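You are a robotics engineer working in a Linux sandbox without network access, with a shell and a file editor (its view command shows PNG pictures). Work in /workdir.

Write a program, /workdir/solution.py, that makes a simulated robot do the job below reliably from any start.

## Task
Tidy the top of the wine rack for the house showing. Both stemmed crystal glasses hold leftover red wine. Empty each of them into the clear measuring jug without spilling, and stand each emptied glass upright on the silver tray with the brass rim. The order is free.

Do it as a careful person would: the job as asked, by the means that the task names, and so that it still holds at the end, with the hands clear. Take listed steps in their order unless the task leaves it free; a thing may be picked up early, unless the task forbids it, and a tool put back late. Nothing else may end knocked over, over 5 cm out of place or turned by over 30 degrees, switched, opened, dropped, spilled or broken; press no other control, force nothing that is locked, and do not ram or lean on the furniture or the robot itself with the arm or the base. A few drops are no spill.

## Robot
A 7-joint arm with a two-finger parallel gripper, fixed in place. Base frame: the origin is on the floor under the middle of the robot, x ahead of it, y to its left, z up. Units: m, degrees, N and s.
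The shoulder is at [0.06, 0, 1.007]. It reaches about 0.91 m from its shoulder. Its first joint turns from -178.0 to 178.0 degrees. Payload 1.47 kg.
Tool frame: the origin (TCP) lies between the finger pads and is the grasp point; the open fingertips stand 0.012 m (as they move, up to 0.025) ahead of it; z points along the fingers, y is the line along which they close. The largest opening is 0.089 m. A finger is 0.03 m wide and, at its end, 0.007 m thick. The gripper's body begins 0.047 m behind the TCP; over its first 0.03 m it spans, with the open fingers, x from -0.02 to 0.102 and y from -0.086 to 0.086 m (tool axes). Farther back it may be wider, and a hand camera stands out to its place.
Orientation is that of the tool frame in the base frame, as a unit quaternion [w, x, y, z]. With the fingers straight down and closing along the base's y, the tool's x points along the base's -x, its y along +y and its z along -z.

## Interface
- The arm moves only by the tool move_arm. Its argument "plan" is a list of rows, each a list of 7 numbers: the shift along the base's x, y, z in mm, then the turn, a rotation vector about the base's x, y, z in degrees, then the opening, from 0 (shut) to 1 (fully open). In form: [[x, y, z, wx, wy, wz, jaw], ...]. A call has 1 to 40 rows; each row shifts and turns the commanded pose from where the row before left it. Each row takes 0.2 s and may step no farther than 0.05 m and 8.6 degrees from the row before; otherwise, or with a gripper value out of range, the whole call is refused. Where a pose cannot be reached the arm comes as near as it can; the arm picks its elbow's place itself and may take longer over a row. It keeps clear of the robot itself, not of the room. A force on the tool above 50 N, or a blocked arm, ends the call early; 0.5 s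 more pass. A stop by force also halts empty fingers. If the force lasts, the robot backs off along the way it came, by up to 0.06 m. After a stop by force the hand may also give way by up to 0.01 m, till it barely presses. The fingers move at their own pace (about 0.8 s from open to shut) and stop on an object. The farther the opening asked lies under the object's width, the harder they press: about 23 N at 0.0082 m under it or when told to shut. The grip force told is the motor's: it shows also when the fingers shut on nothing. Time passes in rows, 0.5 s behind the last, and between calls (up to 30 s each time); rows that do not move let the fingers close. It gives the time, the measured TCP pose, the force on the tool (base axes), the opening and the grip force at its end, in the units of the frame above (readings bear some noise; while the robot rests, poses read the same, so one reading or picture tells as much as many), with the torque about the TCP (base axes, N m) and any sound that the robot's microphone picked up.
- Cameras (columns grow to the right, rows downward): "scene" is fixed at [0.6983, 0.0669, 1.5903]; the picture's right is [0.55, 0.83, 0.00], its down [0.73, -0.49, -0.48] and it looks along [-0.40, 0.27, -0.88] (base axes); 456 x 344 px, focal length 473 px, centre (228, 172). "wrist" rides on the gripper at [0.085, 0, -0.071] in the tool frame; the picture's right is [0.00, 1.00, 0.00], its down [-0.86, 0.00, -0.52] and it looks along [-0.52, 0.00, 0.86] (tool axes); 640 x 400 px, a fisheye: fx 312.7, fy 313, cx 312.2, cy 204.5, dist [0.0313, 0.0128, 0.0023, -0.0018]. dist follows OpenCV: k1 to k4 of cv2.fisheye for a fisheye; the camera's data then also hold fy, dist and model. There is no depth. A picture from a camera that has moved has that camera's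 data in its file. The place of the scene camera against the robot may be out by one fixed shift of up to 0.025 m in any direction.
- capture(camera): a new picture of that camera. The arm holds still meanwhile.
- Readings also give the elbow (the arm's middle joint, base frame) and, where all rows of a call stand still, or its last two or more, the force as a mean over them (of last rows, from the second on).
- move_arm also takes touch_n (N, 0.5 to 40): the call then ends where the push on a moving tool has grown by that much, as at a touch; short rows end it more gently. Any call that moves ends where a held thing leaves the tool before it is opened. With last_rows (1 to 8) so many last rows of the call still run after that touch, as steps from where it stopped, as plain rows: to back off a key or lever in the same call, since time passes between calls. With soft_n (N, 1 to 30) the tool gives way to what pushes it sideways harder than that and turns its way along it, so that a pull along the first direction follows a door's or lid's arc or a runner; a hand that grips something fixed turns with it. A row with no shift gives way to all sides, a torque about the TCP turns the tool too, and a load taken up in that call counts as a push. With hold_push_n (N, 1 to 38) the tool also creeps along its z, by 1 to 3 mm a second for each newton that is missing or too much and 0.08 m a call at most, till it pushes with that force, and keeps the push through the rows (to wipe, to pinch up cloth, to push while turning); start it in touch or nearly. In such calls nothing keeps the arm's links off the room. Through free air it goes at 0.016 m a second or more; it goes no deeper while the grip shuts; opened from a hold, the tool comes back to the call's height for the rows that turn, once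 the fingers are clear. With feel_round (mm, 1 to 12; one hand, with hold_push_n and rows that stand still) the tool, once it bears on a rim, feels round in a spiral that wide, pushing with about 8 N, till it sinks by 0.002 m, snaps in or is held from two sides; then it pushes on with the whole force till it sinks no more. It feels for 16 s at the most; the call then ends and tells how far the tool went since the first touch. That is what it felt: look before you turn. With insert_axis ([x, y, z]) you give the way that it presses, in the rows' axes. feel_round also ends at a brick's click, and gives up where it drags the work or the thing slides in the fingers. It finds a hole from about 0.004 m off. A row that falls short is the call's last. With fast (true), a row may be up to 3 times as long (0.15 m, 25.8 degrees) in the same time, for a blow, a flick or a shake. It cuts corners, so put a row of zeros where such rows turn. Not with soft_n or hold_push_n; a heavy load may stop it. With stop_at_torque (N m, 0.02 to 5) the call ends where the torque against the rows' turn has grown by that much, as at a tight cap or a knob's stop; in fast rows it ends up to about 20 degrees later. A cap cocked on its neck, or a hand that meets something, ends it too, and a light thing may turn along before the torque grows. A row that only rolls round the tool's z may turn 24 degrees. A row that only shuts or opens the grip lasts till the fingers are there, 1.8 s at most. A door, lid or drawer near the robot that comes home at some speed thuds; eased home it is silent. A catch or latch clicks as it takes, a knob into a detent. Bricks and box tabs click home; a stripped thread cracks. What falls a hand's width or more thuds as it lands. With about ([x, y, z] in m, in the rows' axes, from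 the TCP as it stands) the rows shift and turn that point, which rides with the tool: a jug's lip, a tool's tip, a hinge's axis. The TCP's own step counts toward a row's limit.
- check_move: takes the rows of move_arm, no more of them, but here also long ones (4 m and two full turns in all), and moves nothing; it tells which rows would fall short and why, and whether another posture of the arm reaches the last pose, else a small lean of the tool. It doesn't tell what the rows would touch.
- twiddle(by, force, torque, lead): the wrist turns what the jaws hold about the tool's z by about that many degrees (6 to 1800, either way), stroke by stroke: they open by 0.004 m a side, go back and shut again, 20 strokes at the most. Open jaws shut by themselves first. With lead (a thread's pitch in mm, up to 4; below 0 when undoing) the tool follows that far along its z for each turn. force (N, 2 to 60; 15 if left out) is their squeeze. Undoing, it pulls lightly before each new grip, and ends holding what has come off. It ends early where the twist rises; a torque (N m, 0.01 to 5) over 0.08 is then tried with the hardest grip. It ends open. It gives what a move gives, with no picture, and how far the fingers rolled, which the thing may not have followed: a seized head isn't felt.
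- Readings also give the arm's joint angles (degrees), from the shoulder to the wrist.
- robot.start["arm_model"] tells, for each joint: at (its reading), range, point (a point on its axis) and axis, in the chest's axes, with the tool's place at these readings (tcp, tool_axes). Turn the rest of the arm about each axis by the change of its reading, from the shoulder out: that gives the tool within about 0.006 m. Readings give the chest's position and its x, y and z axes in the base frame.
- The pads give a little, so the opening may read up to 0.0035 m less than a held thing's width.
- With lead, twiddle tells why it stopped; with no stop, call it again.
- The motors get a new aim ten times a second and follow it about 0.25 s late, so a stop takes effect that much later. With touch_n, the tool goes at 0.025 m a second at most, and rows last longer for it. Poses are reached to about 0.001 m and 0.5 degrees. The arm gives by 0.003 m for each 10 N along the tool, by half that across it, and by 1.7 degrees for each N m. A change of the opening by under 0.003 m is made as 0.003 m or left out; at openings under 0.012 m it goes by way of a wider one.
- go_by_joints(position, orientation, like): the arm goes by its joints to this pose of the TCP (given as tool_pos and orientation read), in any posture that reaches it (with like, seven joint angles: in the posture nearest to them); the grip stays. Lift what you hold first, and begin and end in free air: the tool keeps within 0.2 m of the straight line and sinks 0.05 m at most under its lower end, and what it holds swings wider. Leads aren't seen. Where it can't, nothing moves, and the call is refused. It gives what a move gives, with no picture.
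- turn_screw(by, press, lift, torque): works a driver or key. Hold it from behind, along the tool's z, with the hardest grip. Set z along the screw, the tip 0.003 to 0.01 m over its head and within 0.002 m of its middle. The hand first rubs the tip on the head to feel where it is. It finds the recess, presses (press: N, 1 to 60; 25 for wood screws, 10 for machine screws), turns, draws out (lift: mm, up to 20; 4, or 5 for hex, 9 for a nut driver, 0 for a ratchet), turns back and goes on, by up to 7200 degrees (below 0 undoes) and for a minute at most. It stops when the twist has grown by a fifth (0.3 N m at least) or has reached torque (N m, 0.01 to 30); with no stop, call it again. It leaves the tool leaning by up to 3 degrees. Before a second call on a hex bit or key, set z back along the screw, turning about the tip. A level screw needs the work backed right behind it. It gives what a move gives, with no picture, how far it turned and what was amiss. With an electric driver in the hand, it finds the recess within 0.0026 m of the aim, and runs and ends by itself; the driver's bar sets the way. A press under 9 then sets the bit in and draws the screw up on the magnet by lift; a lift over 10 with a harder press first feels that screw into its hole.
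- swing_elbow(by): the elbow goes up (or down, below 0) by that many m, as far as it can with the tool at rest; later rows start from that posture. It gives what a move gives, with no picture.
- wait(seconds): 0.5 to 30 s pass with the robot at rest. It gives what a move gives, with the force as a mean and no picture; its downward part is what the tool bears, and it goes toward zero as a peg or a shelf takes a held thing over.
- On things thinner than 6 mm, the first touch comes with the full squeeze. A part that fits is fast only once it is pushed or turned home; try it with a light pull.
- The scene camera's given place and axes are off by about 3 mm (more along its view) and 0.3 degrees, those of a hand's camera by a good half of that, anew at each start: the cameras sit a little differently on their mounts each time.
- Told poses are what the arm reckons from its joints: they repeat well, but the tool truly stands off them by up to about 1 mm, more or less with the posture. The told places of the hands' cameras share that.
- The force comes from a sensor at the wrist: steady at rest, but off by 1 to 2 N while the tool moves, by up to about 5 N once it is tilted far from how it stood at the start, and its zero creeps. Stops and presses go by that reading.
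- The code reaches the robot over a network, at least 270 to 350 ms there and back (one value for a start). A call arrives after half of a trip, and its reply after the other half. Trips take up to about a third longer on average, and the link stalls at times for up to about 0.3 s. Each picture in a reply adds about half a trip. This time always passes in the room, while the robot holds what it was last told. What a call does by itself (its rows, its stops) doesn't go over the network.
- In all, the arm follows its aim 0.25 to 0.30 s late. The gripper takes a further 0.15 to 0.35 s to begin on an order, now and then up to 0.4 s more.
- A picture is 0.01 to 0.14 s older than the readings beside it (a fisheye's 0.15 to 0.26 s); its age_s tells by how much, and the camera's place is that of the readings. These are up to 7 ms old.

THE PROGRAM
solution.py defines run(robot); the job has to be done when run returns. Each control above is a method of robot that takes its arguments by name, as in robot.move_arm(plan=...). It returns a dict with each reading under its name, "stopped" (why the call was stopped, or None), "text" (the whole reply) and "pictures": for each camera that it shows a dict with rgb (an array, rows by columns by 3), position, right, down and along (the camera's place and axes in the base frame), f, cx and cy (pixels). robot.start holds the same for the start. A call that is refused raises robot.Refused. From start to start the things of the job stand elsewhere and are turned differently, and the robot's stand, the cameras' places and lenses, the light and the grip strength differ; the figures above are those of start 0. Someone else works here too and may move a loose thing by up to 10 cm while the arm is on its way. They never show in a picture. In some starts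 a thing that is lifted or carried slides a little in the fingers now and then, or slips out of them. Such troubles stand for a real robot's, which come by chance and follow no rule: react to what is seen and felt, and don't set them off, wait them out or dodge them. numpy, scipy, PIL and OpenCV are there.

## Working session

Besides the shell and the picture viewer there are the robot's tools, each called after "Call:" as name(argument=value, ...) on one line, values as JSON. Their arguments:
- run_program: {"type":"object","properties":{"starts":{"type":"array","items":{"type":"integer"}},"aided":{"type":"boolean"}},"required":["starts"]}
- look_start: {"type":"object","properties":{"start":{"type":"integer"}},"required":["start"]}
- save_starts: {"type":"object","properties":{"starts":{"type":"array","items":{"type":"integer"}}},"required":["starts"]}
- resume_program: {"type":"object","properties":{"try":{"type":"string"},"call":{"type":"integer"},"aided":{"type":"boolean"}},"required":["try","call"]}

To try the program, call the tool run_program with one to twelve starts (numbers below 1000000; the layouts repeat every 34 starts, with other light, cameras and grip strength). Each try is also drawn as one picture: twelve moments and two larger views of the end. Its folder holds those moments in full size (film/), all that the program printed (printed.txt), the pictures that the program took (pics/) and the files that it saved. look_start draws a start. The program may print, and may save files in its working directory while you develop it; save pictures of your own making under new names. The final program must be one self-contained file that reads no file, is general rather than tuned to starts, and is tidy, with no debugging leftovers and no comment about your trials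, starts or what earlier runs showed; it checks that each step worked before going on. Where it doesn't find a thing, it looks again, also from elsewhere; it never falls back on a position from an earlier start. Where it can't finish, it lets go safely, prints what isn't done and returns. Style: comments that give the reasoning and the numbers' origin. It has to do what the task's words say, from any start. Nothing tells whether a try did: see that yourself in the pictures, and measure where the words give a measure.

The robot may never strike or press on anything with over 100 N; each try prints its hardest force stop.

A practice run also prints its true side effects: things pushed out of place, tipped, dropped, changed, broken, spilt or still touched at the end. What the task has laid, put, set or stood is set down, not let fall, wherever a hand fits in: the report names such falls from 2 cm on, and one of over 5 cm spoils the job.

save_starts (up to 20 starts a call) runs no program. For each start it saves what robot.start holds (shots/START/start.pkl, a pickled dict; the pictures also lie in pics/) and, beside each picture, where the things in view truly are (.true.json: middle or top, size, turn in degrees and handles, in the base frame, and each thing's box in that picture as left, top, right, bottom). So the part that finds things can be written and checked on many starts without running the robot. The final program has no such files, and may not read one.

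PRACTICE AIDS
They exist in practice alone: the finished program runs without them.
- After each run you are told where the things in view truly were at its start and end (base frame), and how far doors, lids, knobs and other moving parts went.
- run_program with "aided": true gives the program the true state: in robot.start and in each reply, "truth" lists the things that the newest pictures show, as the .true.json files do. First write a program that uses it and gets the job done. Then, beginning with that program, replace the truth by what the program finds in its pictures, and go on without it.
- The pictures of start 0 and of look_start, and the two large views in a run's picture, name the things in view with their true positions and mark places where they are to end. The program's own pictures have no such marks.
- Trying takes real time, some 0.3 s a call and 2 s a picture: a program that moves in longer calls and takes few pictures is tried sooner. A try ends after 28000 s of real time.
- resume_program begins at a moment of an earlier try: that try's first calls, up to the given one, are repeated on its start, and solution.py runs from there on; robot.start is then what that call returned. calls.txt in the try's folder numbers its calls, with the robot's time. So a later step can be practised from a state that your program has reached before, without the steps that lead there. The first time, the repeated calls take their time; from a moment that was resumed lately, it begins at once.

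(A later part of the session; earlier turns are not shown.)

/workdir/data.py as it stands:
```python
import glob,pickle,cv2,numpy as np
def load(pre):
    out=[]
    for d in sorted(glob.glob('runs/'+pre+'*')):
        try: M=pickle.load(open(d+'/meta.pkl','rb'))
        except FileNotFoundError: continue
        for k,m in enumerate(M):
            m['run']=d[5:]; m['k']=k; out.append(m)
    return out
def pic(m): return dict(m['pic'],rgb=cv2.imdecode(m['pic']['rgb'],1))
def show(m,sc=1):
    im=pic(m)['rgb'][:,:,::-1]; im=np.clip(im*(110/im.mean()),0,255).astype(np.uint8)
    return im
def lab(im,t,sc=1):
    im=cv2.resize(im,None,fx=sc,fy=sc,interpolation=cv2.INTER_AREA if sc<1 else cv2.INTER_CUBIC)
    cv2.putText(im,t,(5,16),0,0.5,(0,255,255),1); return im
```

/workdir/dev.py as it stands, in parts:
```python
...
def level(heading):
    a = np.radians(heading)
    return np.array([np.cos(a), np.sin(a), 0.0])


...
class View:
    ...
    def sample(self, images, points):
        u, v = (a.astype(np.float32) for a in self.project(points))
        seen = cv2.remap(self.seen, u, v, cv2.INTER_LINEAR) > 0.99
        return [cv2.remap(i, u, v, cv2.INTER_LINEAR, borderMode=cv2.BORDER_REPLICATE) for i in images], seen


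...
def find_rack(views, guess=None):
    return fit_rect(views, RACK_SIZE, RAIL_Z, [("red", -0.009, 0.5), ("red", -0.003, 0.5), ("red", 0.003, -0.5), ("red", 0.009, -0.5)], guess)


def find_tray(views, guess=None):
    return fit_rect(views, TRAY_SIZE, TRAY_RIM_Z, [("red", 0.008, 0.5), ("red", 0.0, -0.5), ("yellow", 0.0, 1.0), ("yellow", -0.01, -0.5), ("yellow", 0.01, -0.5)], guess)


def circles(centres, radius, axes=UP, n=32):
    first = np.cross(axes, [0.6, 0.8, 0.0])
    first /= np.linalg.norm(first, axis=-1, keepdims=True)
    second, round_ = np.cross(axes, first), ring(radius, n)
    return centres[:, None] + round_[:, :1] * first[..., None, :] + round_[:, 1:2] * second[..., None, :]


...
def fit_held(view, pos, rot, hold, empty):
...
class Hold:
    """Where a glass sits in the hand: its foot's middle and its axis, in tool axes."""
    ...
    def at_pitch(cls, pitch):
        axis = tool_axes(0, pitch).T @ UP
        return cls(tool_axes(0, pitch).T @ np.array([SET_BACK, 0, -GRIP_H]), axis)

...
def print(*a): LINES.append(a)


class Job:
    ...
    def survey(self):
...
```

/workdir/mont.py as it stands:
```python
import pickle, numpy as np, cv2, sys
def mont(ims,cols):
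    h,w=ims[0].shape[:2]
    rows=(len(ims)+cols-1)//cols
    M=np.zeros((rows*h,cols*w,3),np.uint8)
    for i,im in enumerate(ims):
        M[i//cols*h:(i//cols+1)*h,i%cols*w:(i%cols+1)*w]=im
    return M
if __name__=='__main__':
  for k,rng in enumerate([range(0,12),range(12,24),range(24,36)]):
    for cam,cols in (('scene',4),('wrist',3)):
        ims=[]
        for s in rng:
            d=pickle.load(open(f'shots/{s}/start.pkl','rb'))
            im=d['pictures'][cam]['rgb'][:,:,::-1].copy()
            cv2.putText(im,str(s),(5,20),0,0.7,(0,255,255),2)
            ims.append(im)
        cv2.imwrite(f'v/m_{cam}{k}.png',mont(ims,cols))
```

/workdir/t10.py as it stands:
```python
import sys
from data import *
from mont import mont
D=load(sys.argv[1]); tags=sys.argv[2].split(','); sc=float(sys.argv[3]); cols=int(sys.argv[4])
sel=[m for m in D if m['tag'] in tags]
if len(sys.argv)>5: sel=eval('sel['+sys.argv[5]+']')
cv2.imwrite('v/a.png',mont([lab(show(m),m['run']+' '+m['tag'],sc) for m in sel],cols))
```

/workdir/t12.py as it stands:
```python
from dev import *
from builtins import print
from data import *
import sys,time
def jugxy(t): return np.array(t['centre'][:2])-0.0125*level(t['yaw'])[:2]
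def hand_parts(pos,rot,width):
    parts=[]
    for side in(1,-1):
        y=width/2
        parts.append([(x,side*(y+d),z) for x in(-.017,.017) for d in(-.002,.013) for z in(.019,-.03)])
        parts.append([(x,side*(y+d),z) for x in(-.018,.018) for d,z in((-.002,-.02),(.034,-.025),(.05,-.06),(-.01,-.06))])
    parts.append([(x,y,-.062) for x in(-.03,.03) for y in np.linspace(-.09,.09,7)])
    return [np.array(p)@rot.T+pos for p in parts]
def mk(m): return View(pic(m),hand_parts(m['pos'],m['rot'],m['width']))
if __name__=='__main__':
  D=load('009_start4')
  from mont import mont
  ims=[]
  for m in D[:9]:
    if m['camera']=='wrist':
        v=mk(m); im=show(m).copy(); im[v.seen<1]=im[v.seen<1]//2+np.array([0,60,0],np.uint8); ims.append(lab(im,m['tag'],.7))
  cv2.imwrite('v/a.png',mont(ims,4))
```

```bash
cd /workdir
cat > t25.py <<'E'
from t12 import *
from multiprocessing import Pool
import json
def job(s):
    st=pickle.load(open(f'shots/{s}/start.pkl','rb')); T=json.load(open(glob.glob(f'shots/{s}/pics/*scene.true.json')[0])); T=T if isinstance(T,list) else T.get('things',T)
    tt=[t for t in T if 'tray' in t['name']]; o=[]
    for k,p in st['pictures'].items():
        v=View(p); t0=time.process_time(); t,sc=find_tray([v]); t1=time.process_time(); r,s2=find_rack([v],t)
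        e=np.linalg.norm(t.centre[:2]-tt[0].get('top',tt[0].get('centre'))[:2]) if tt else -1
        o.append('%s %.2f e%3.0f h%3.0f r%.2f (%.3f %.3f) %.1fs'%(k,sc,e*1e3,t.heading,s2,r.centre@level(135),r.centre@level(45),t1-t0))
    return '%2d '%s+' | '.join(o)
if __name__=='__main__':
    cv2.setNumThreads(1)
    print('\n'.join(Pool(2).map(job,range(40))))
    D=load('006')+load('008')+load('009')+load('010'); R=[]
    for m in D:
        if m['tag'] in('emptied','lifted') and m['width']>0.05:
            v=View(pic(m)); h,q=fit_held(v,m['pos'],m['rot'],Hold.at_pitch(25),m['tag']=='emptied'); ax=m['rot']@h.axis; f=m['pos']+m['rot']@h.foot
            (l,r),_=v.sample([v.light,v.red],np.concatenate([circles((f+0.074*ax)[None],rr,ax,12) for rr in(0.002,0.005)],1))
            R.append((m['tag'],round(float(np.median(l)),2),round(float(np.median(r)),2),m['run']))
    for tag in('emptied','lifted'):
        a=sorted(r for r in R if r[0]==tag); print(a[:5],a[-2:])
E
time python3 t25.py; python3 t10.py 006 emptied,overtray 1 4
```

```text
 0 scene 0.16 e 21 h135 r0.15 (0.014 0.601) 0.9s | wrist 0.30 e  3 h135 r0.11 (0.021 0.614) 0.9s
 1 scene 0.23 e 23 h135 r0.11 (-0.026 0.585) 0.9s | wrist 0.33 e  4 h136 r0.11 (-0.023 0.561) 0.9s
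 2 scene 0.19 e 14 h136 r0.14 (0.035 0.571) 0.9s | wrist 0.27 e  2 h135 r0.07 (0.025 0.542) 0.9s
 3 scene 0.18 e 29 h134 r0.10 (0.001 0.663) 0.9s | wrist 0.36 e  6 h134 r0.10 (-0.022 0.658) 0.9s
 4 scene 0.24 e 13 h134 r0.11 (-0.077 0.629) 0.9s | wrist 0.34 e  5 h135 r0.10 (-0.076 0.595) 0.9s
 5 scene 0.20 e 12 h135 r0.12 (-0.085 0.553) 0.9s | wrist 0.27 e  1 h136 r0.09 (-0.076 0.566) 0.9s
 6 scene 0.16 e 18 h135 r0.10 (-0.044 0.567) 0.9s | wrist 0.32 e  4 h135 r0.10 (-0.025 0.569) 0.9s
 7 scene 0.23 e  8 h136 r0.13 (0.011 0.665) 0.9s | wrist 0.34 e  2 h136 r0.10 (0.023 0.641) 0.9s
 8 scene 0.24 e 16 h135 r0.15 (-0.067 0.629) 0.9s | wrist 0.33 e  3 h135 r0.11 (-0.076 0.612) 0.9s
 9 scene 0.26 e 20 h131 r0.13 (-0.013 0.680) 0.9s | wrist 0.33 e  2 h131 r0.09 (-0.025 0.629) 0.9s
10 scene 0.26 e 26 h136 r0.13 (-0.004 0.607) 0.9s | wrist 0.28 e  1 h136 r0.12 (-0.025 0.613) 0.8s
11 scene 0.28 e 16 h135 r0.14 (0.035 0.603) 0.9s | wrist 0.32 e  5 h135 r0.10 (0.020 0.597) 0.9s
12 scene 0.26 e 18 h134 r0.11 (-0.042 0.569) 0.9s | wrist 0.32 e  3 h135 r0.12 (-0.027 0.566) 0.9s
13 scene 0.29 e 23 h134 r0.14 (-0.026 0.585) 0.9s | wrist 0.34 e  2 h135 r0.13 (-0.023 0.564) 0.9s
14 scene 0.25 e 14 h135 r0.08 (0.030 0.549) 0.9s | wrist 0.24 e  1 h136 r0.10 (0.023 0.568) 0.9s
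15 scene 0.22 e 24 h136 r0.12 (-0.057 0.610) 0.9s | wrist 0.32 e  1 h135 r0.11 (-0.071 0.613) 0.9s
16 scene 0.23 e 12 h134 r0.08 (-0.013 0.556) 0.9s | wrist 0.33 e  2 h135 r0.13 (-0.023 0.562) 0.9s
17 scene 0.17 e 22 h135 r0.13 (0.040 0.604) 0.9s | wrist 0.24 e  5 h135 r0.11 (0.021 0.608) 0.9s
18 scene 0.21 e 19 h135 r0.11 (0.013 0.602) 0.9s | wrist 0.24 e  5 h135 r0.10 (0.020 0.615) 0.9s
19 scene 0.29 e 16 h134 r0.14 (-0.036 0.579) 0.9s | wrist 0.32 e  4 h136 r0.11 (-0.028 0.544) 0.9s
20 scene 0.22 e 25 h135 r0.12 (0.042 0.630) 0.9s | wrist 0.26 e  1 h134 r0.11 (0.023 0.610) 0.9s
21 scene 0.25 e 24 h135 r0.12 (-0.006 0.653) 0.9s | wrist 0.29 e  4 h135 r0.10 (-0.025 0.641) 0.9s
22 scene 0.23 e 19 h135 r0.12 (-0.006 0.668) 0.9s | wrist 0.33 e  2 h135 r0.08 (-0.024 0.665) 0.9s
23 scene 0.29 e 13 h134 r0.13 (-0.038 0.621) 0.9s | wrist 0.33 e  2 h135 r0.10 (-0.025 0.616) 0.9s
24 scene 0.14 e 15 h135 r0.13 (0.015 0.578) 0.9s | wrist 0.18 e  4 h135 r0.08 (0.124 0.888) 0.9s
25 scene 0.22 e 19 h136 r0.12 (-0.096 0.624) 0.9s | wrist 0.27 e  3 h134 r0.11 (-0.078 0.612) 0.9s
26 scene 0.19 e  9 h136 r0.14 (0.013 0.670) 0.9s | wrist 0.25 e  1 h136 r0.10 (0.023 0.668) 0.9s
27 scene 0.24 e 12 h135 r0.08 (0.016 0.604) 1.0s | wrist 0.32 e  1 h135 r0.10 (0.022 0.614) 0.9s
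28 scene 0.22 e 23 h135 r0.11 (-0.094 0.602) 1.0s | wrist 0.29 e  2 h135 r0.11 (-0.076 0.616) 0.9s
29 scene 0.24 e 10 h134 r0.09 (-0.031 0.673) 0.9s | wrist 0.29 e  4 h134 r0.11 (-0.023 0.649) 0.9s
30 scene 0.26 e 17 h135 r0.13 (-0.042 0.614) 0.9s | wrist 0.34 e  1 h136 r0.07 (-0.066 0.269) 0.9s
31 scene 0.28 e 24 h135 r0.12 (-0.049 0.630) 1.0s | wrist 0.34 e  6 h135 r0.10 (-0.025 0.598) 0.9s
32 scene 0.20 e 26 h135 r0.12 (-0.001 0.620) 0.9s | wrist 0.32 e  1 h135 r0.13 (-0.023 0.614) 0.9s
33 scene 0.21 e 15 h135 r0.13 (-0.035 0.630) 0.9s | wrist 0.33 e  5 h135 r0.10 (-0.021 0.598) 0.9s
34 scene 0.23 e 21 h135 r0.12 (0.025 0.634) 0.9s | wrist 0.31 e  3 h134 r0.11 (0.026 0.612) 0.9s
35 scene 0.21 e 15 h134 r0.11 (-0.032 0.551) 0.9s | wrist 0.31 e  1 h135 r0.11 (-0.025 0.566) 1.0s
36 scene 0.18 e 26 h135 r0.11 (0.044 0.564) 1.0s | wrist 0.33 e  3 h134 r0.12 (0.026 0.566) 1.1s
37 scene 0.19 e 22 h134 r0.12 (-0.013 0.657) 0.9s | wrist 0.31 e  1 h134 r0.08 (-0.024 0.663) 0.9s
38 scene 0.25 e 15 h134 r0.13 (-0.080 0.629) 0.9s | wrist 0.32 e  4 h135 r0.08 (-0.078 0.607) 0.9s
39 scene 0.19 e 20 h135 r0.10 (-0.068 0.546) 0.9s | wrist 0.27 e  1 h135 r0.11 (-0.076 0.558) 0.9s
[('emptied', 0.61, 0.08, '006_start2'), ('emptied', 1.07, 0.02, '010_start1'), ('emptied', 1.07, 0.02, '010_start5'), ('emptied', 1.07, 0.03, '010_start5'), ('emptied', 1.11, 0.0, '009_start8')] [('emptied', 1.3, 0.01, '010_start2'), ('emptied', 1.35, 0.02, '006_start2')]
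[('lifted', 0.09, 0.02, '010_start10'), ('lifted', 0.09, 0.04, '009_start4'), ('lifted', 0.09, 0.04, '009_start9'), ('lifted', 0.09, 0.08, '009_start8'), ('lifted', 0.1, -0.0, '009_start1')] [('lifted', 0.16, -0.01, '006_start2'), ('lifted', 0.17, 0.01, '009_start2')]
real	1m22.651s
user	2m3.390s
sys	0m2.232s
```

View /workdir/v/a.png

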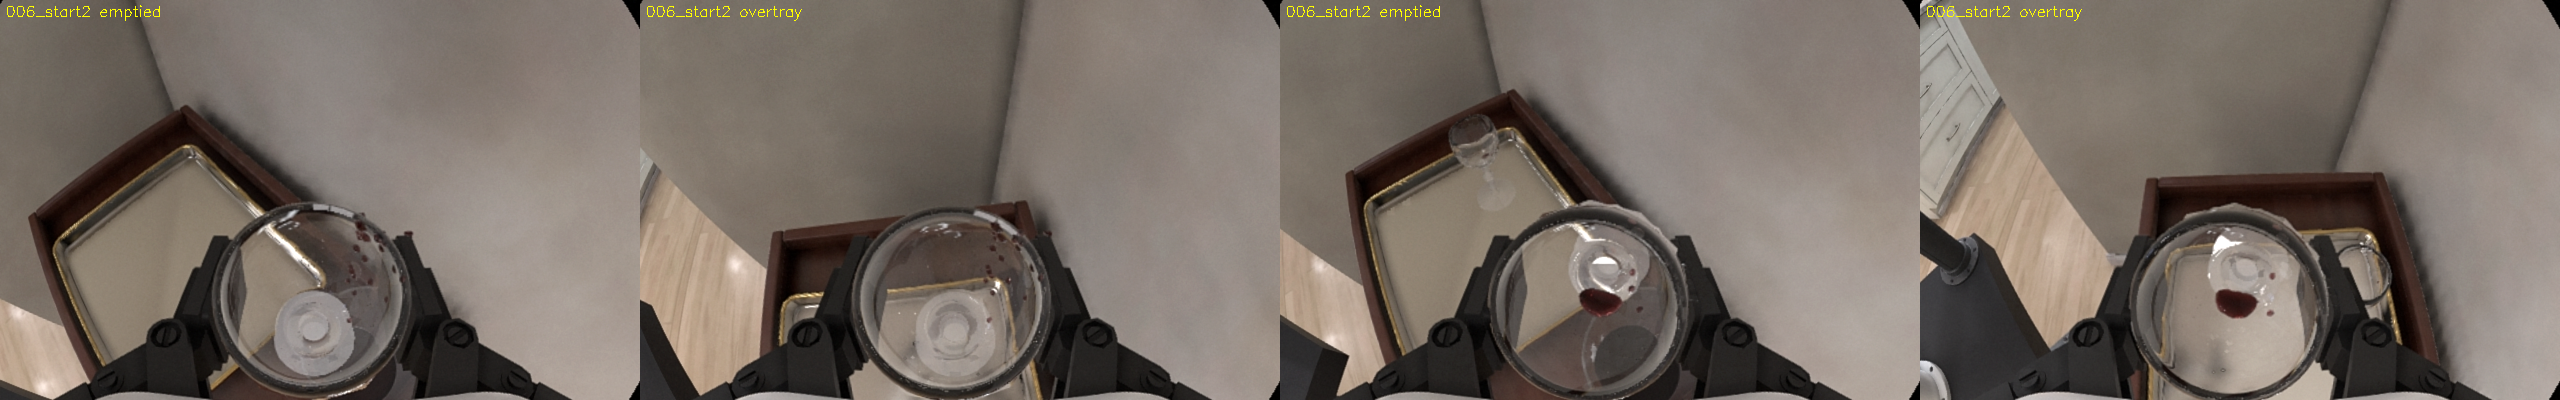

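```bash
cd /workdir && ls && cat mk.sh && cat src/a_base.py src/b_view.py
```

```text
data.py
dev.py
iktest.py
lg.py
lib.py
mk.sh
mont.py
mp.py
pics
runs
shots
show.py
solution.py
src
start0
t1.py
t10.py
t11.py
t12.py
t13.py
t14.py
t15.py
t16.py
t17.py
t18.py
t19.py
t2.py
t20.py
t21.py
t22.py
t23.py
t24.py
t25.py
t3.py
t4.py
t5.py
t6.py
t7.py
t8.py
t9.py
v
#!/bin/sh
cd /workdir; : > solution.py; first=1
for f in "$@"; do [ $first = 1 ] || printf '\n\n' >> solution.py; first=0; cat src/$f*.py >> solution.py; done
cp solution.py dev.py; python3 -c "import dev"
import cv2
import numpy as np
from scipy.spatial.transform import Rotation

UP = np.array([0.0, 0.0, 1.0])

RACK_SIZE = (0.595, 0.362)
RAIL_Z, RAIL_WIDTH = 0.766, 0.019
TOP_Z = 0.735
TRAY_SIZE = (0.336, 0.302)
TRAY_RIM_Z = 0.7635
TRAY_Z = 0.740
GLASS_H = 0.138
GLASS_PROFILE = [(0.0, 0.0305), (0.043, 0.008), (0.071, 0.012), (0.083, 0.022), (0.097, 0.028), (0.113, 0.031), (0.138, 0.028)]
BOWL_R, RIM_R, FOOT_R = 0.031, 0.028, 0.0305
GRIP_H = 0.097
SET_BACK = 0.004
OPENING = 0.082
JUG_RIM_Z, JUG_R, JUG_BASE_R = 0.880, 0.060, 0.046
SPOUT_R, HANDLE_R, HANDLE_Z = 0.073, 0.100, 0.868


def level(heading):
    a = np.radians(heading)
    return np.array([np.cos(a), np.sin(a), 0.0])


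def at(xy, z):
    return np.array([xy[0], xy[1], z])


def turn(axis, degrees):
    return Rotation.from_rotvec(np.asarray(axis) * degrees, degrees=True).as_matrix()


def tool_axes(heading, pitch):
    p = np.radians(pitch)
    z = level(heading) * np.cos(p) - UP * np.sin(p)
    x = level(heading) * np.sin(p) + UP * np.cos(p)
    return np.column_stack([x, np.cross(z, x), z])


def ring(radius, n):
    a = np.linspace(0, 2 * np.pi, n, endpoint=False)
    return radius * np.column_stack([np.cos(a), np.sin(a), np.zeros(n)])


class Rect:
    def __init__(self, centre, heading, size):
        self.centre, self.size = at(centre, 0.0), size
        if level(heading - 90) @ self.centre < 0:
            heading += 180
        self.heading = heading % 360
        self.along, self.back = level(heading), level(heading - 90)

    def point(self, along, back, z=0.0):
        return self.centre + along * self.along + back * self.back + z * UP

    def local(self, points):
        d = points - self.centre
        return d @ self.along, d @ self.back

    def margin(self, points):
        a, b = self.local(points)
        return np.minimum(self.size[0] / 2 - np.abs(a), self.size[1] / 2 - np.abs(b))
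class View:
    def __init__(self, picture, hidden=()):
        self.pic = picture
        self.eye = np.array(picture["position"], float)
        self.axes = np.array([picture["right"], picture["down"], picture["along"]], float)
        rgb = picture["rgb"].astype(np.float32)
        soft = np.log(cv2.GaussianBlur(rgb, (0, 0), 1.0) + 4)
        red = soft[..., 0] + soft[..., 2] - 2 * soft[..., 1]
        yellow = soft[..., 1] - soft[..., 2]
        self.red = red - np.median(red)
        self.yellow = yellow - np.median(yellow)
        grey = cv2.GaussianBlur(rgb.mean(axis=2), (0, 0), 0.9)
        self.light = grey / np.median(grey)
        self.seen = np.ones(grey.shape, np.float32)
        for points in hidden:
            corners = np.column_stack(self.project(points)).astype(np.int32)
            cv2.fillConvexPoly(self.seen, cv2.convexHull(corners), 0)
        root = np.sqrt(self.light)
        slope = cv2.Sobel(root, -1, 1, 0) + 1j * cv2.Sobel(root, -1, 0, 1)
        unit = slope / np.hypot(np.abs(slope), 0.03 + 1.5 * np.median(np.abs(slope)))
        self.steps, self.lines = (cv2.GaussianBlur(np.dstack([f.real, f.imag]).astype(np.float32), (0, 0), 0.8)
                                  for f in (unit, unit ** 2))

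    def trace(self, curves, signed):
        u, v = self.project(curves)
        place = u + 1j * v
        inward = -1j * (np.roll(place, -1, axis=-1) - np.roll(place, 1, axis=-1))
        inward /= np.abs(inward) + 1e-9
        (field,), seen = self.sample([self.steps if signed else self.lines], curves)
        wanted = inward if signed else inward ** 2
        return ((field[..., 0] * wanted.real + field[..., 1] * wanted.imag) * seen).mean(axis=-1)

    def project(self, points):
        c = self.pic
        x, y, z = np.moveaxis((points - self.eye) @ self.axes.T, -1, 0)
        if c.get("model") == "fisheye":
            r = np.hypot(x, y) + 1e-9
            t = np.minimum(np.arctan2(r, z), 1.4)
            s = t * np.polyval([*c["dist"][::-1], 1.0], t * t) / r
        else:
            s = 1 / np.maximum(z, 1e-3)
        return c["cx"] + c["f"] * x * s, c["cy"] + c.get("fy", c["f"]) * y * s

    def sample(self, images, points):
        u, v = (a.astype(np.float32) for a in self.project(points))
        seen = cv2.remap(self.seen, u, v, cv2.INTER_LINEAR) > 0.99
        return [cv2.remap(i, u, v, cv2.INTER_LINEAR, borderMode=cv2.BORDER_REPLICATE) for i in images], seen


class Grid:
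    def __init__(self, centre, half, step):
        self.step, n = step, int(half / step)
        self.x, self.y = np.meshgrid(*[c + step * np.arange(-n, n + 1) for c in centre[:2]])

    def plane(self, z):
        return np.dstack([self.x, self.y, np.full_like(self.x, z)])

    def peak(self, score):
        i = np.unravel_index(np.argmax(score), score.shape)
        return np.array([self.x[i], self.y[i]]), float(score[i])


def outline(size, grow):
    a, b = size[0] / 2, size[1] / 2
    s, t = np.arange(-a + 0.025, a - 0.02, 0.006), np.arange(-b + 0.025, b - 0.02, 0.006)
    return np.vstack([np.column_stack([s, np.full_like(s, k * (b + grow))]) for k in (1, -1)]
                     + [np.column_stack([np.full_like(t, k * (a + grow)), t]) for k in (1, -1)])


def fit_rect(views, size, z, bands, guess=None):
    def search(grid, headings):
        maps = {}
        for name in {band[0] for band in bands}:
            shots = [v.sample([getattr(v, name)], grid.plane(z)) for v in views]
            total = sum(np.clip(image[0], -0.25, 0.25) * seen for image, seen in shots)
            count = sum(seen.astype(np.float32) for _, seen in shots)
            maps[name] = (total / np.maximum(count, 1)).astype(np.float32)
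        n = int(np.hypot(*size) / 2 / grid.step) + 8
        results = []
        for heading in headings:
            score = 0
            for name, image in maps.items():
                kernel = np.zeros((2 * n + 1, 2 * n + 1), np.float32)
                for _, grow, weight in (band for band in bands if band[0] == name):
                    cells = np.rint(outline(size, grow) @ turn(UP, heading)[:2, :2].T / grid.step).astype(int) + n
                    np.add.at(kernel, (cells[:, 1], cells[:, 0]), weight / len(cells))
                score = score + cv2.filter2D(image, -1, kernel, borderType=cv2.BORDER_CONSTANT)
            results.append((*grid.peak(score), heading))
        return max(results, key=lambda r: r[1])

    if guess is None:
        centre, _, heading = search(Grid((0.3, 0.0), 1.0, 0.005), np.arange(0, 180, 3))
    else:
        centre, _, heading = search(Grid(guess.centre, 0.45, 0.004), guess.heading + np.arange(-15, 16, 3))
    centre, score, heading = search(Grid(centre, 0.4, 0.002), heading + np.arange(-2, 2.1, 0.5))
    return Rect(centre, heading, size), score


def find_rack(views, guess=None):
    return fit_rect(views, RACK_SIZE, RAIL_Z, [("red", -0.009, 0.5), ("red", -0.003, 0.5), ("red", 0.003, -0.5), ("red", 0.009, -0.5)], guess)


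def find_tray(views, guess=None):
    return fit_rect(views, TRAY_SIZE, TRAY_RIM_Z, [("red", 0.008, 0.5), ("red", 0.0, -0.5), ("yellow", 0.0, 1.0), ("yellow", -0.01, -0.5), ("yellow", 0.01, -0.5)], guess)
```

```bash
cd /workdir && cat src/c_find.py src/d_arm.py
```

```text
def circles(centres, radius, axes=UP, n=32):
    first = np.cross(axes, [0.6, 0.8, 0.0])
    first /= np.linalg.norm(first, axis=-1, keepdims=True)
    second, round_ = np.cross(axes, first), ring(radius, n)
    return centres[:, None] + round_[:, :1] * first[..., None, :] + round_[:, 1:2] * second[..., None, :]


def climb(score, start, spread, rounds=8):
    chance, best, spread = np.random.default_rng(0), np.array(start, float), np.array(spread, float)
    for _ in range(rounds):
        tries = np.vstack([best, best + spread * chance.standard_normal((300, len(best)))])
        scores = score(tries)
        top = np.argsort(-scores)[:25]
        best, spread = tries[top[0]], (spread + tries[top].std(axis=0)) / 2
    return best, float(scores[top[0]])


def pooled(views, score, feet, height, radius):
    seen = sum(v.sample([], circles(feet + height * UP, radius, n=8))[1].mean(axis=1) for v in views)
    return sum(score(v, feet) for v in views) / np.maximum(seen, 1)


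def wine_share(view, feet, axes=UP):
    (light,), seen = view.sample([view.light], circles(feet + 0.088 * axes, 0.008, axes, 8))
    return (np.clip((0.5 - light) / 0.2, 0, 1) * seen).mean(axis=1)


def glass_score(view, feet):
    rim = view.trace(circles(feet + 0.137 * UP, 0.0262), False)
    foot = view.trace(circles(feet + 0.003 * UP, FOOT_R), True)
    wine = -view.trace(circles(feet + 0.105 * UP, 0.025), True)
    bottom = view.trace(circles(feet + 0.066 * UP, 0.019), True)
    full = wine_share(view, feet)
    below = np.maximum(foot, 0) + np.maximum(wine, 0) * full + np.maximum(bottom, 0) * (1 - full) / 2
    return np.sqrt(np.maximum(rim, 0) * below)


def jug_score(view, feet):
    rim = view.trace(circles(feet + 0.144 * UP, 0.0575, n=48), False)
    rim -= view.trace(circles(feet + 0.144 * UP, 0.055, n=48), True) / 2
    return rim + np.abs(view.trace(circles(feet + 0.013 * UP, 0.048, n=48), True))


def standing_places(world, radius):
    a, b = (np.arange(-half, half, 0.003) for half in np.array(RACK_SIZE) / 2 - radius - 0.008)
    places = world.rack.point(*(m.reshape(-1, 1) for m in np.meshgrid(a, b)))
    places[:, 2] = np.where(world.tray.margin(places) > 0, TRAY_Z, TOP_Z)
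    return places


def best_place(score, places):
    start = places[np.argmax(score(places))]
    return climb(score, start, [0.002, 0.002, 0], rounds=2)


def find_jug(views, places):
    return best_place(lambda feet: pooled(views, jug_score, feet, 0.144, JUG_R), places)


def handle_scores(views, foot):
    headings = np.arange(0, 360, 4)
    turns = np.array([turn(UP, h).T for h in headings])
    bar = [(r, -0.0105, 0.129) for r in np.linspace(0.064, 0.09, 8)]
    bar += [(r, 0.0105, 0.129) for r in np.linspace(0.09, 0.064, 8)]
    spout = [(-0.073 + 0.75 * abs(s), s, 0.144) for s in np.linspace(0.034, -0.034, 18)]
    score = sum(v.trace(foot + np.array(bar) @ turns, True) + v.trace(foot + np.array(spout) @ turns, False) for v in views)
    return headings, score / len(views)


def fit_held(view, pos, rot, hold, empty):
    axis = rot @ hold.axis
    side = rot[:, 1]
    ahead = np.cross(side, axis)
    frame = np.array([ahead, side, axis])
    rim = pos + rot @ hold.foot + 0.137 * axis

    def pose(x):
        axes = axis + x[:, 3:] @ frame[:2]
        return rim + x[:, :3] @ frame, axes / np.linalg.norm(axes, axis=1, keepdims=True)

    def score(x, n=48):
        centres, axes = pose(x)
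        edge = circles(centres, 0.0247, axes, n)
        total = view.trace(edge, True) + view.trace(edge, False)
        if empty:
            total += 0.7 * view.trace(circles(centres - 0.071 * axes, 0.019, axes, n), True)
        else:
            (light,), _ = view.sample([view.light], circles(centres, 0.022, axes, n))
            total -= 1.5 * np.maximum((light < 0.33).mean(axis=1) - 0.5, 0)
        return total - 0.3 * np.linalg.norm(x[:, 3:], axis=1)

    grid = np.stack(np.meshgrid(np.arange(-0.012, 0.0121, 0.001), np.arange(-0.006, 0.0061, 0.001),
                                np.arange(-0.04, 0.015, 0.002), 0.0, 0.0), axis=-1).reshape(-1, 5)
    starts = [np.zeros(5)]
    for lean in (-0.25, 0, 0.25):
        tries = grid + (0.027 * lean, 0, 0, lean, 0)
        starts.append(tries[np.argmax(score(tries, 20))])
    x, quality = max((climb(score, s, [0.001, 0.001, 0.002, 0.06, 0.04]) for s in starts), key=lambda r: r[1])
    (centre,), (axis,) = pose(x[None])
    return Hold(rot.T @ (centre - 0.137 * axis - pos), rot.T @ axis), quality
FULL_OPENING = 0.089


class Trouble(Exception):
    """A step did not work out."""


class Arm:
    def __init__(self, robot):
        self.robot, self.jaw = robot, 1.0
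        self.note(robot.start)
        model, chest = robot.start["arm_model"], np.array(robot.start["chest position"])
        self.zero = np.array(model["at"], float)
        self.points = np.array(model["point"]) + chest
        self.axes = np.array(model["axis"]) / np.linalg.norm(model["axis"], axis=1, keepdims=True)
        self.home = np.array(model["tcp"]) + chest, np.array(model["tool_axes"]).T

    def note(self, reply):
        self.last = reply
        self.pos = np.array(reply["tool_pos"], float)
        self.rot = Rotation.from_quat(np.roll(reply["orientation"], -1)).as_matrix()
        self.width = reply["width"]
        return reply

    def azimuth(self, point):
        d = point[:2] - self.points[0, :2]
        return np.degrees(np.arctan2(d[1], d[0]))

    def forward(self, joints):
        turns = Rotation.from_rotvec(self.axes * (joints - self.zero)[:, None], degrees=True).as_matrix()
        rot, shift, points, axes = np.eye(3), np.zeros(3), [], []
        for point, axis, r in zip(self.points, self.axes, turns):
            points.append(rot @ point + shift)
            axes.append(rot @ axis)
            shift = shift + rot @ (point - r @ point)
            rot = rot @ r
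        return rot @ self.home[0] + shift, rot @ self.home[1], np.array(points), np.array(axes)

    def posture(self, pos, rot):
        joints = np.array([self.azimuth(pos) - 15, 15, 0, 110, 55, 65, -110.0])
        free = [0, 1, 3, 4, 5, 6]
        for _ in range(25):
            p, r, points, axes = self.forward(joints)
            error = np.r_[pos - p, Rotation.from_matrix(rot @ r.T).as_rotvec()]
            if np.linalg.norm(error) < 1e-3:
                return joints
            jac = np.vstack([np.cross(axes, p - points).T, axes.T])[:, free]
            step = np.degrees(np.linalg.solve(jac.T @ jac + 1e-4 * np.eye(6), jac.T @ error))
            joints[free] += step * min(1, 20 / np.abs(step).max())
        return None

    def strain(self, pos, rot):
        joints = self.posture(pos, rot)
        if joints is None:
            return np.inf
        easy = {3: (65, 135, 30), 5: (45, 105, 30), 6: (-145, 145, 25)}
        over = max(max(low - joints[i], joints[i] - high, 0) / slack for i, (low, high, slack) in easy.items())
        return over if over < 1 else np.inf

    def rows(self, poses):
        rows, pos, rot = [], self.pos, self.rot
        for p, r in poses:
            w = Rotation.from_matrix(r @ rot.T).as_rotvec(degrees=True)
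            rows.append([*map(float, (p - pos) * 1000), *map(float, w), self.jaw])
            pos, rot = p, r
        return rows

    def follow(self, poses, **options):
        for i in range(0, len(poses), 40):
            part = poses[i:i + 40]
            reply = self.note(self.robot.move_arm(plan=self.rows(part), **options))
            self.log(reply)
            if reply["stopped"]:
                return reply["stopped"]
            miss = np.linalg.norm(self.pos - part[-1][0])
            if miss > 0.006:
                return f"the hand ended {miss * 1000:.0f} mm short"
        return None

    def log(self, o):
        print('   t%.1f' % o['t'], o['stopped'], o['tool_pos'], o['joint angles'], o['ft_force'], o['wrist_torque'], o['width'], o['grasp_force'],
              [(k, o[k]) for k in o if k not in self.robot.start and k not in ('truth', 'pictures') and 'allow' not in k])

    def go(self, *stops, speed=0.15):
        poses, start = [], (self.pos, self.rot)
        for stop in stops:
            poses += line(start, stop, speed)
            start = stop
        why = self.follow(poses)
        if why:
            raise Trouble(f"a move was cut short: {why}")

    def jump(self, pos, rot):
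        joints = self.posture(pos, rot)
        quat = np.roll(Rotation.from_matrix(rot).as_quat(), 1)
        self.log(self.note(self.robot.go_by_joints(position=pos.tolist(), orientation=quat.tolist(), like=joints.tolist())))

    def grip(self, opening):
        self.jaw = float(np.clip(opening / FULL_OPENING, 0, 1))
        self.log(self.note(self.robot.move_arm(plan=[[0, 0, 0, 0, 0, 0, self.jaw]] * 3)))


def line(start, stop, speed):
    shift = stop[0] - start[0]
    w = Rotation.from_matrix(stop[1] @ start[1].T).as_rotvec(degrees=True)
    n = int(max(np.linalg.norm(shift) / (0.2 * speed), np.linalg.norm(w) / 8) * np.pi / 2) + 2
    share = (1 - np.cos(np.pi * np.arange(1, n + 1) / n)) / 2
    return [(start[0] + s * shift, turn(w, s) @ start[1]) for s in share]


def through(poses):
    out = poses[:1]
    for start, stop in zip(poses, poses[1:]):
        out += line(start, stop, 0.1) if np.linalg.norm(stop[0] - start[0]) > 0.02 else [stop]
    return out
```

```bash
cd /workdir && cat src/e_plan.py src/f_aided.py
```

```text
def hand_balls(opening):
    half = opening / 2
    balls = []
    for side in (1, -1):
        balls += [(x, side * (half + 0.005), z, 0.007) for x in (-0.009, 0.009) for z in (0.012, -0.002, -0.016)]
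        balls += [(0, side * (half + 0.014), -0.030, 0.018), (0, side * (half + 0.022), -0.048, 0.020),
                  (0, side * (half + 0.022), -0.068, 0.021), (0, side * 0.045, -0.090, 0.028),
                  (0, side * 0.020, -0.100, 0.042), (0, side * 0.020, -0.130, 0.042), (0, side * 0.015, -0.068, 0.022)]
    balls += [(0.085, 0, -0.073, 0.027), (0.075, 0, -0.100, 0.020)]
    balls += [(0, 0, z, 0.052) for z in (-0.17, -0.21, -0.25)]
    return np.array(balls)


class Hold:
    """Where a glass sits in the hand: its foot's middle and its axis, in tool axes."""

    def __init__(self, foot, axis):
        self.foot, self.axis = foot, axis

    @classmethod
    def at_pitch(cls, pitch):
        axis = tool_axes(0, pitch).T @ UP
        return cls(tool_axes(0, pitch).T @ np.array([SET_BACK, 0, -GRIP_H]), axis)

    def balls(self):
        frame = Rotation.align_vectors([self.axis], [UP])[0].as_matrix()
        points = np.vstack([ring(r, 12) + h * UP for h, r in GLASS_PROFILE]) @ frame.T + self.foot
        return np.vstack([hand_balls(2 * BOWL_R), np.column_stack([points, np.full(len(points), 0.001)])])

    def upright(self, heading):
        """The tool's axes that stand the glass upright with the fingers along this heading."""
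        ahead = UP - self.axis[2] * self.axis
        ahead /= np.linalg.norm(ahead)
        in_tool = np.column_stack([ahead, np.cross(self.axis, ahead), self.axis])
        return turn(UP, heading) @ in_tool.T

    def lip(self, rot):
        """The rim's lowest point as an offset from the TCP, and the level way that the wine leaves."""
        axis = rot @ self.axis
        way = at(axis, 0) / np.linalg.norm(axis[:2])
        down = axis[2] * way - (axis @ way) * UP
        return rot @ self.foot + GLASS_H * axis + RIM_R * down, way


class Glass:
    def __init__(self, xy, base_z, full):
        self.xy, self.base_z, self.full = np.array(xy[:2], float), base_z, full


class World:
    def __init__(self):
        self.rack = self.tray = self.jug = None
        self.handles, self.glasses = [], []

    def posts(self, without=None):
        posts = [(*g.xy, BOWL_R, g.base_z + GLASS_H) for g in self.glasses if g is not without]
        posts.append((*self.jug, JUG_R + 0.002, JUG_RIM_Z))
        for heading in self.handles:
            way = level(heading)[:2]
            posts += [(*(self.jug + r * way), 0.013, HANDLE_Z) for r in (0.070, HANDLE_R - 0.011)]
            posts.append((*(self.jug - (SPOUT_R - 0.025) * way), 0.025, JUG_RIM_Z))
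        return np.array(posts)

    def clearance(self, balls, poses, without=None):
        centres = np.vstack([balls[:, :3] @ rot.T + pos for pos, rot in poses])
        radii = np.tile(balls[:, 3], len(poses))
        posts = self.posts(without)
        out = np.linalg.norm(centres[:, None, :2] - posts[:, :2], axis=2) - posts[:, 2]
        over = centres[:, 2:] - posts[:, 3]
        gap = np.hypot(np.maximum(out, 0), np.maximum(over, 0)) + np.minimum(np.maximum(out, over), 0)
        wall = RACK_SIZE[1] / 2 - self.rack.local(centres)[1]
        return float((np.minimum(gap.min(axis=1), wall) - radii).min())


PITCHES = (25, 35)
CARRY_Z = JUG_RIM_Z + 0.025
POUR_GAP = 0.018
LAST_TILT = 115


def column(pos, rot):
    return [(pos + dz * UP, rot) for dz in (0, 0.02, 0.04, 0.06, 0.09)]


def plan_grasp(arm, world, glass):
    pos, options = at(glass.xy, glass.base_z + GRIP_H), []
    for pitch in PITCHES:
        for heading in arm.azimuth(pos) + np.arange(15, 125, 5):
            rot = tool_axes(heading, pitch)
            gap = world.clearance(hand_balls(OPENING), column(pos - SET_BACK * level(heading), rot), without=glass)
            if gap > 0.004:
                cost = max(0, 0.018 - gap) / 0.005 + (pitch - PITCHES[0]) / 15
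                cost += 2 * max(arm.strain(pos, rot), arm.strain(pos + 0.17 * UP, rot))
                options.append((cost + abs(heading - arm.azimuth(pos) - 70) / 300, heading, pitch, gap))
    best = min(options, default=(np.inf,))
    return best if np.isfinite(best[0]) else None


LOOK_TILT = 25
LIP_ANGLE = 75


def plan_ease(world, hold, pos, rot):
    balls, options = hold.balls(), []
    for shift in [np.zeros(3)] + [s for r in (0.005, 0.010, 0.015) for s in ring(r, 16)]:
        foot = pos + shift + rot @ hold.foot
        gap = min(world.rack.margin(foot) - RAIL_WIDTH - FOOT_R, abs(world.tray.margin(foot)) - 0.004 - FOOT_R,
                  world.clearance(balls, column(pos + shift, rot)))
        options.append((min(gap, 0.009) - 0.1 * np.linalg.norm(shift), shift))
    return max(options, key=lambda o: o[0])[1]


def pour_path(world, hold, heading):
    upright, balls = hold.upright(heading), hold.balls()
    tilts, poses, lifts, lips = [], [], [], []
    for tilt in np.arange(LOOK_TILT, LAST_TILT + 1, 2.5):
        rot = turn(level(heading - LIP_ANGLE + 90), tilt) @ upright
        offset, way = hold.lip(rot)
        pos = at(world.jug, JUG_RIM_Z) - (0.012 if poses else 0.045) * way - offset
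        lift = 0.025
        if not poses:
            lift = CARRY_Z - (pos + balls[:, :3] @ rot.T)[:, 2].min()
        while world.clearance(balls, [(pos + lift * UP, rot)]) < POUR_GAP:
            lift += 0.003
            if lift > 0.17:
                return None
        tilts.append(tilt), poses.append((pos, rot)), lifts.append(lift)
    lifts = [max(lifts[max(i - 1, 0):i + 2]) for i in range(len(lifts))]
    return [(tilt, pos + lift * UP, rot, lift) for tilt, (pos, rot), lift in zip(tilts, poses, lifts)]


def plan_pour(arm, world, hold):
    options = []
    for heading in arm.azimuth(world.jug) + np.arange(30, 111, 10):
        steps = pour_path(world, hold, heading)
        if steps:
            drop = max(height for tilt, _, _, height in steps if tilt > 42)
            strain = max(arm.strain(pos, rot) for _, pos, rot, _ in steps[::len(steps) // 3])
            options.append((strain + drop / 0.04 + abs(heading - arm.azimuth(world.jug) - 70) / 300, heading, steps, drop))
    best = min(options, key=lambda o: o[0], default=(np.inf,))
    return best if np.isfinite(best[0]) else None


def plan_place(arm, world, hold):
    options, balls = [], hold.balls()
    for along in (-0.06, 0.0, 0.06):
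        for back in (-0.055, 0.0, 0.055):
            spot = world.tray.point(along, back, TRAY_Z)
            for heading in arm.azimuth(spot) + np.arange(25, 86, 10):
                rot = hold.upright(heading)
                pos = spot - rot @ hold.foot
                gap = min(world.clearance(b, column(pos, rot)) for b in (balls, hand_balls(OPENING)))
                if gap > 0.012:
                    cost = max(0, 0.04 - gap) / 0.01 - np.linalg.norm(spot[:2] - world.jug) * 2
                    options.append((cost + abs(heading - arm.azimuth(spot) - 65) / 300, spot, heading, pos, rot, gap))
    best = (np.inf,)
    for cost, spot, heading, pos, rot, gap in sorted(options, key=lambda o: o[0]):
        if cost < best[0]:
            cost += max(arm.strain(pos, rot), arm.strain(pos + 0.17 * UP, rot))
            best = min(best, (cost, spot, heading, gap), key=lambda o: o[0])
    return best if np.isfinite(best[0]) else None
import pickle
LINES = []
def print(*a): LINES.append(a)


class Job:
    def __init__(self, robot):
        self.robot, self.arm, self.world = robot, Arm(robot), World()
        self.meta = []; self.lines = LINES
        self.truth = robot.start['truth']

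    def look(self, tag, camera="wrist"):
        o = self.robot.capture(camera=camera)
        self.truth = o['truth']
        self.lines.append(('LOOK', tag, [(t['name'][:3], t.get('centre', t.get('top')), t.get('tilt')) for t in self.truth if 'screw' not in t['name']]))
        self.meta.append(dict(tag=tag, camera=camera, pic=o['pictures'][camera], truth=o['truth'], pos=self.arm.pos, rot=self.arm.rot, width=self.arm.width, rack=(self.world.rack.centre, self.world.rack.heading)))
        return View(o['pictures'][camera])

    def save(self):
        for m in self.meta:
            m['pic'] = dict(m['pic'], rgb=cv2.imencode('.png', m['pic']['rgb'])[1])
        open('log.txt', 'w').write('\n'.join(' '.join(map(str, l)) for l in LINES))
        pickle.dump(self.meta, open('meta.pkl', 'wb'))

    def true_jug(self):
        for t in self.truth:
            if 'jug' in t['name']:
                self.world.jug = np.array(t['centre'][:2]) - 0.0125 * level(t['yaw'])[:2]
                self.world.handles = [t['yaw']]

    def true_glasses(self):
        return [np.array(t['centre']) for t in self.truth if 'glass' in t['name']]

    def over(self, eye, heading):
        rot = tool_axes(heading, 60)
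        return eye - rot @ np.array([0.085, 0, -0.071]), rot

    def survey(self):
        arm, world = self.arm, self.world
        eye = world.rack.point(-0.10, -0.12, 1.22)
        arm.jaw = 1.0
        arm.jump(*self.over(eye, world.rack.heading - 80))
        a = self.look('A')
        world.tray, s1 = find_tray([a], world.tray)
        world.rack, s2 = find_rack([a], world.tray)
        print('rack', world.rack.centre @ level(135), world.rack.centre @ level(45), world.rack.heading, s2, 'tray', world.tray.centre, world.tray.heading, s1)
        self.look('S', 'scene')
        arm.go(self.over(world.rack.point(-0.25, -0.06, 1.14), world.rack.heading - 55))
        self.look('B')
        self.true_jug()
        world.glasses = [Glass(c, TOP_Z, world.tray.margin(c) < 0) for c in self.true_glasses()]

    def one(self):
        arm, world = self.arm, self.world
        plans = [(plan_grasp(arm, world, g), g) for g in world.glasses if g.full]
        print('grasps', [p for p, g in plans])
        (_, heading, pitch, gap), glass = min([p for p in plans if p[0]], key=lambda p: p[0][0])
        for _ in range(3):
            rot = tool_axes(heading, pitch)
            arm.jaw = OPENING / FULL_OPENING
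            hover = at(glass.xy, TOP_Z + GRIP_H + 0.085) - 0.035 * level(heading)
            arm.go((at(hover, max(1.0, hover[2])), rot), (hover, rot))
            self.look('hover')
            c = min(self.true_glasses(), key=lambda c: np.linalg.norm(c[:2] - glass.xy))
            moved = np.linalg.norm(c[:2] - glass.xy)
            self.true_jug()
            world.glasses = [Glass(c, TOP_Z, world.tray.margin(c) < 0) for c in self.true_glasses()]
            glass = min(world.glasses, key=lambda g: np.linalg.norm(c[:2] - g.xy))
            if moved < 0.005:
                break
            print('MOVED', moved)
            _, heading, pitch, gap = plan_grasp(arm, world, glass)
        pos = at(glass.xy, TOP_Z + GRIP_H) - SET_BACK * level(heading)
        arm.go((pos + 0.075 * UP, rot), (pos, rot), speed=0.08)
        self.look('around')
        arm.grip(0.0)
        hold = Hold.at_pitch(pitch)
        world.glasses.remove(glass)
        shift = plan_ease(world, hold, pos, rot)
        print('ease', shift)
        a, b, c = (pos + 0.004 * UP, rot), (pos + shift + 0.005 * UP, rot), (pos + shift + 0.04 * UP, rot)
        print(arm.follow(line((pos, rot), a, 0.03) + line(a, b, 0.03) + line(b, c, 0.03), touch_n=8))
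        pos = pos + shift
        self.look('raised')
        z = CARRY_Z + GRIP_H
        arm.go((at(pos, z), rot), speed=0.1)
        self.look('lifted')
        self.true_jug()
        _, heading, steps, drop = plan_pour(arm, world, hold)
        print('pour', heading, drop, [(round(s[0]), round(s[3]*1000)) for s in steps[::3]])
        for _ in range(3):
            rot = hold.upright(heading)
            poses = [(p, r) for _, p, r, _ in steps]
            arm.go((at(poses[0][0], z), rot), poses[0], speed=0.12)
            self.look('prepour')
            jug = world.jug
            self.true_jug()
            if np.linalg.norm(jug - world.jug) < 0.003:
                break
            print('JUG MOVED')
            _, heading, steps, drop = plan_pour(arm, world, hold)
        print(arm.follow(through(poses) + poses[-1:] * 8))
        self.look('poured')
        print(arm.follow(through(poses[::-2] + poses[:1]) + line(poses[0], (at(poses[0][0], z), rot), 0.1)))
        self.look('emptied')
        _, spot, heading, gap = plan_place(arm, world, hold)
        print('place', world.tray.local(spot), heading, gap)
        rot = hold.upright(heading)
        pos = spot - rot @ hold.foot
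        arm.go((at(pos, z), rot))
        self.look('overtray')
        arm.go((pos + 0.035 * UP, rot))
        self.look('lowtray')
        n = 20
        print(arm.follow([(pos + (0.035 - 0.045 * k / n) * UP, rot) for k in range(1, n + 1)], touch_n=3))
        arm.grip(OPENING)
        arm.go((arm.pos + 0.085 * UP, rot), speed=0.08)
        self.look('left')
        arm.go((at(arm.pos, 1.03), rot))


def run(robot):
    job = Job(robot)
    views = [View(p) for p in robot.start["pictures"].values()]
    job.world.tray, s = max((find_tray([v]) for v in views), key=lambda r: r[1])
    job.world.rack, s = max((find_rack([v], job.world.tray) for v in views), key=lambda r: r[1])
    try:
        for _ in range(2):
            job.survey()
            job.one()
        job.survey()
    except Trouble as e:
        print('TROUBLE', e)
    finally:
        job.save()
```

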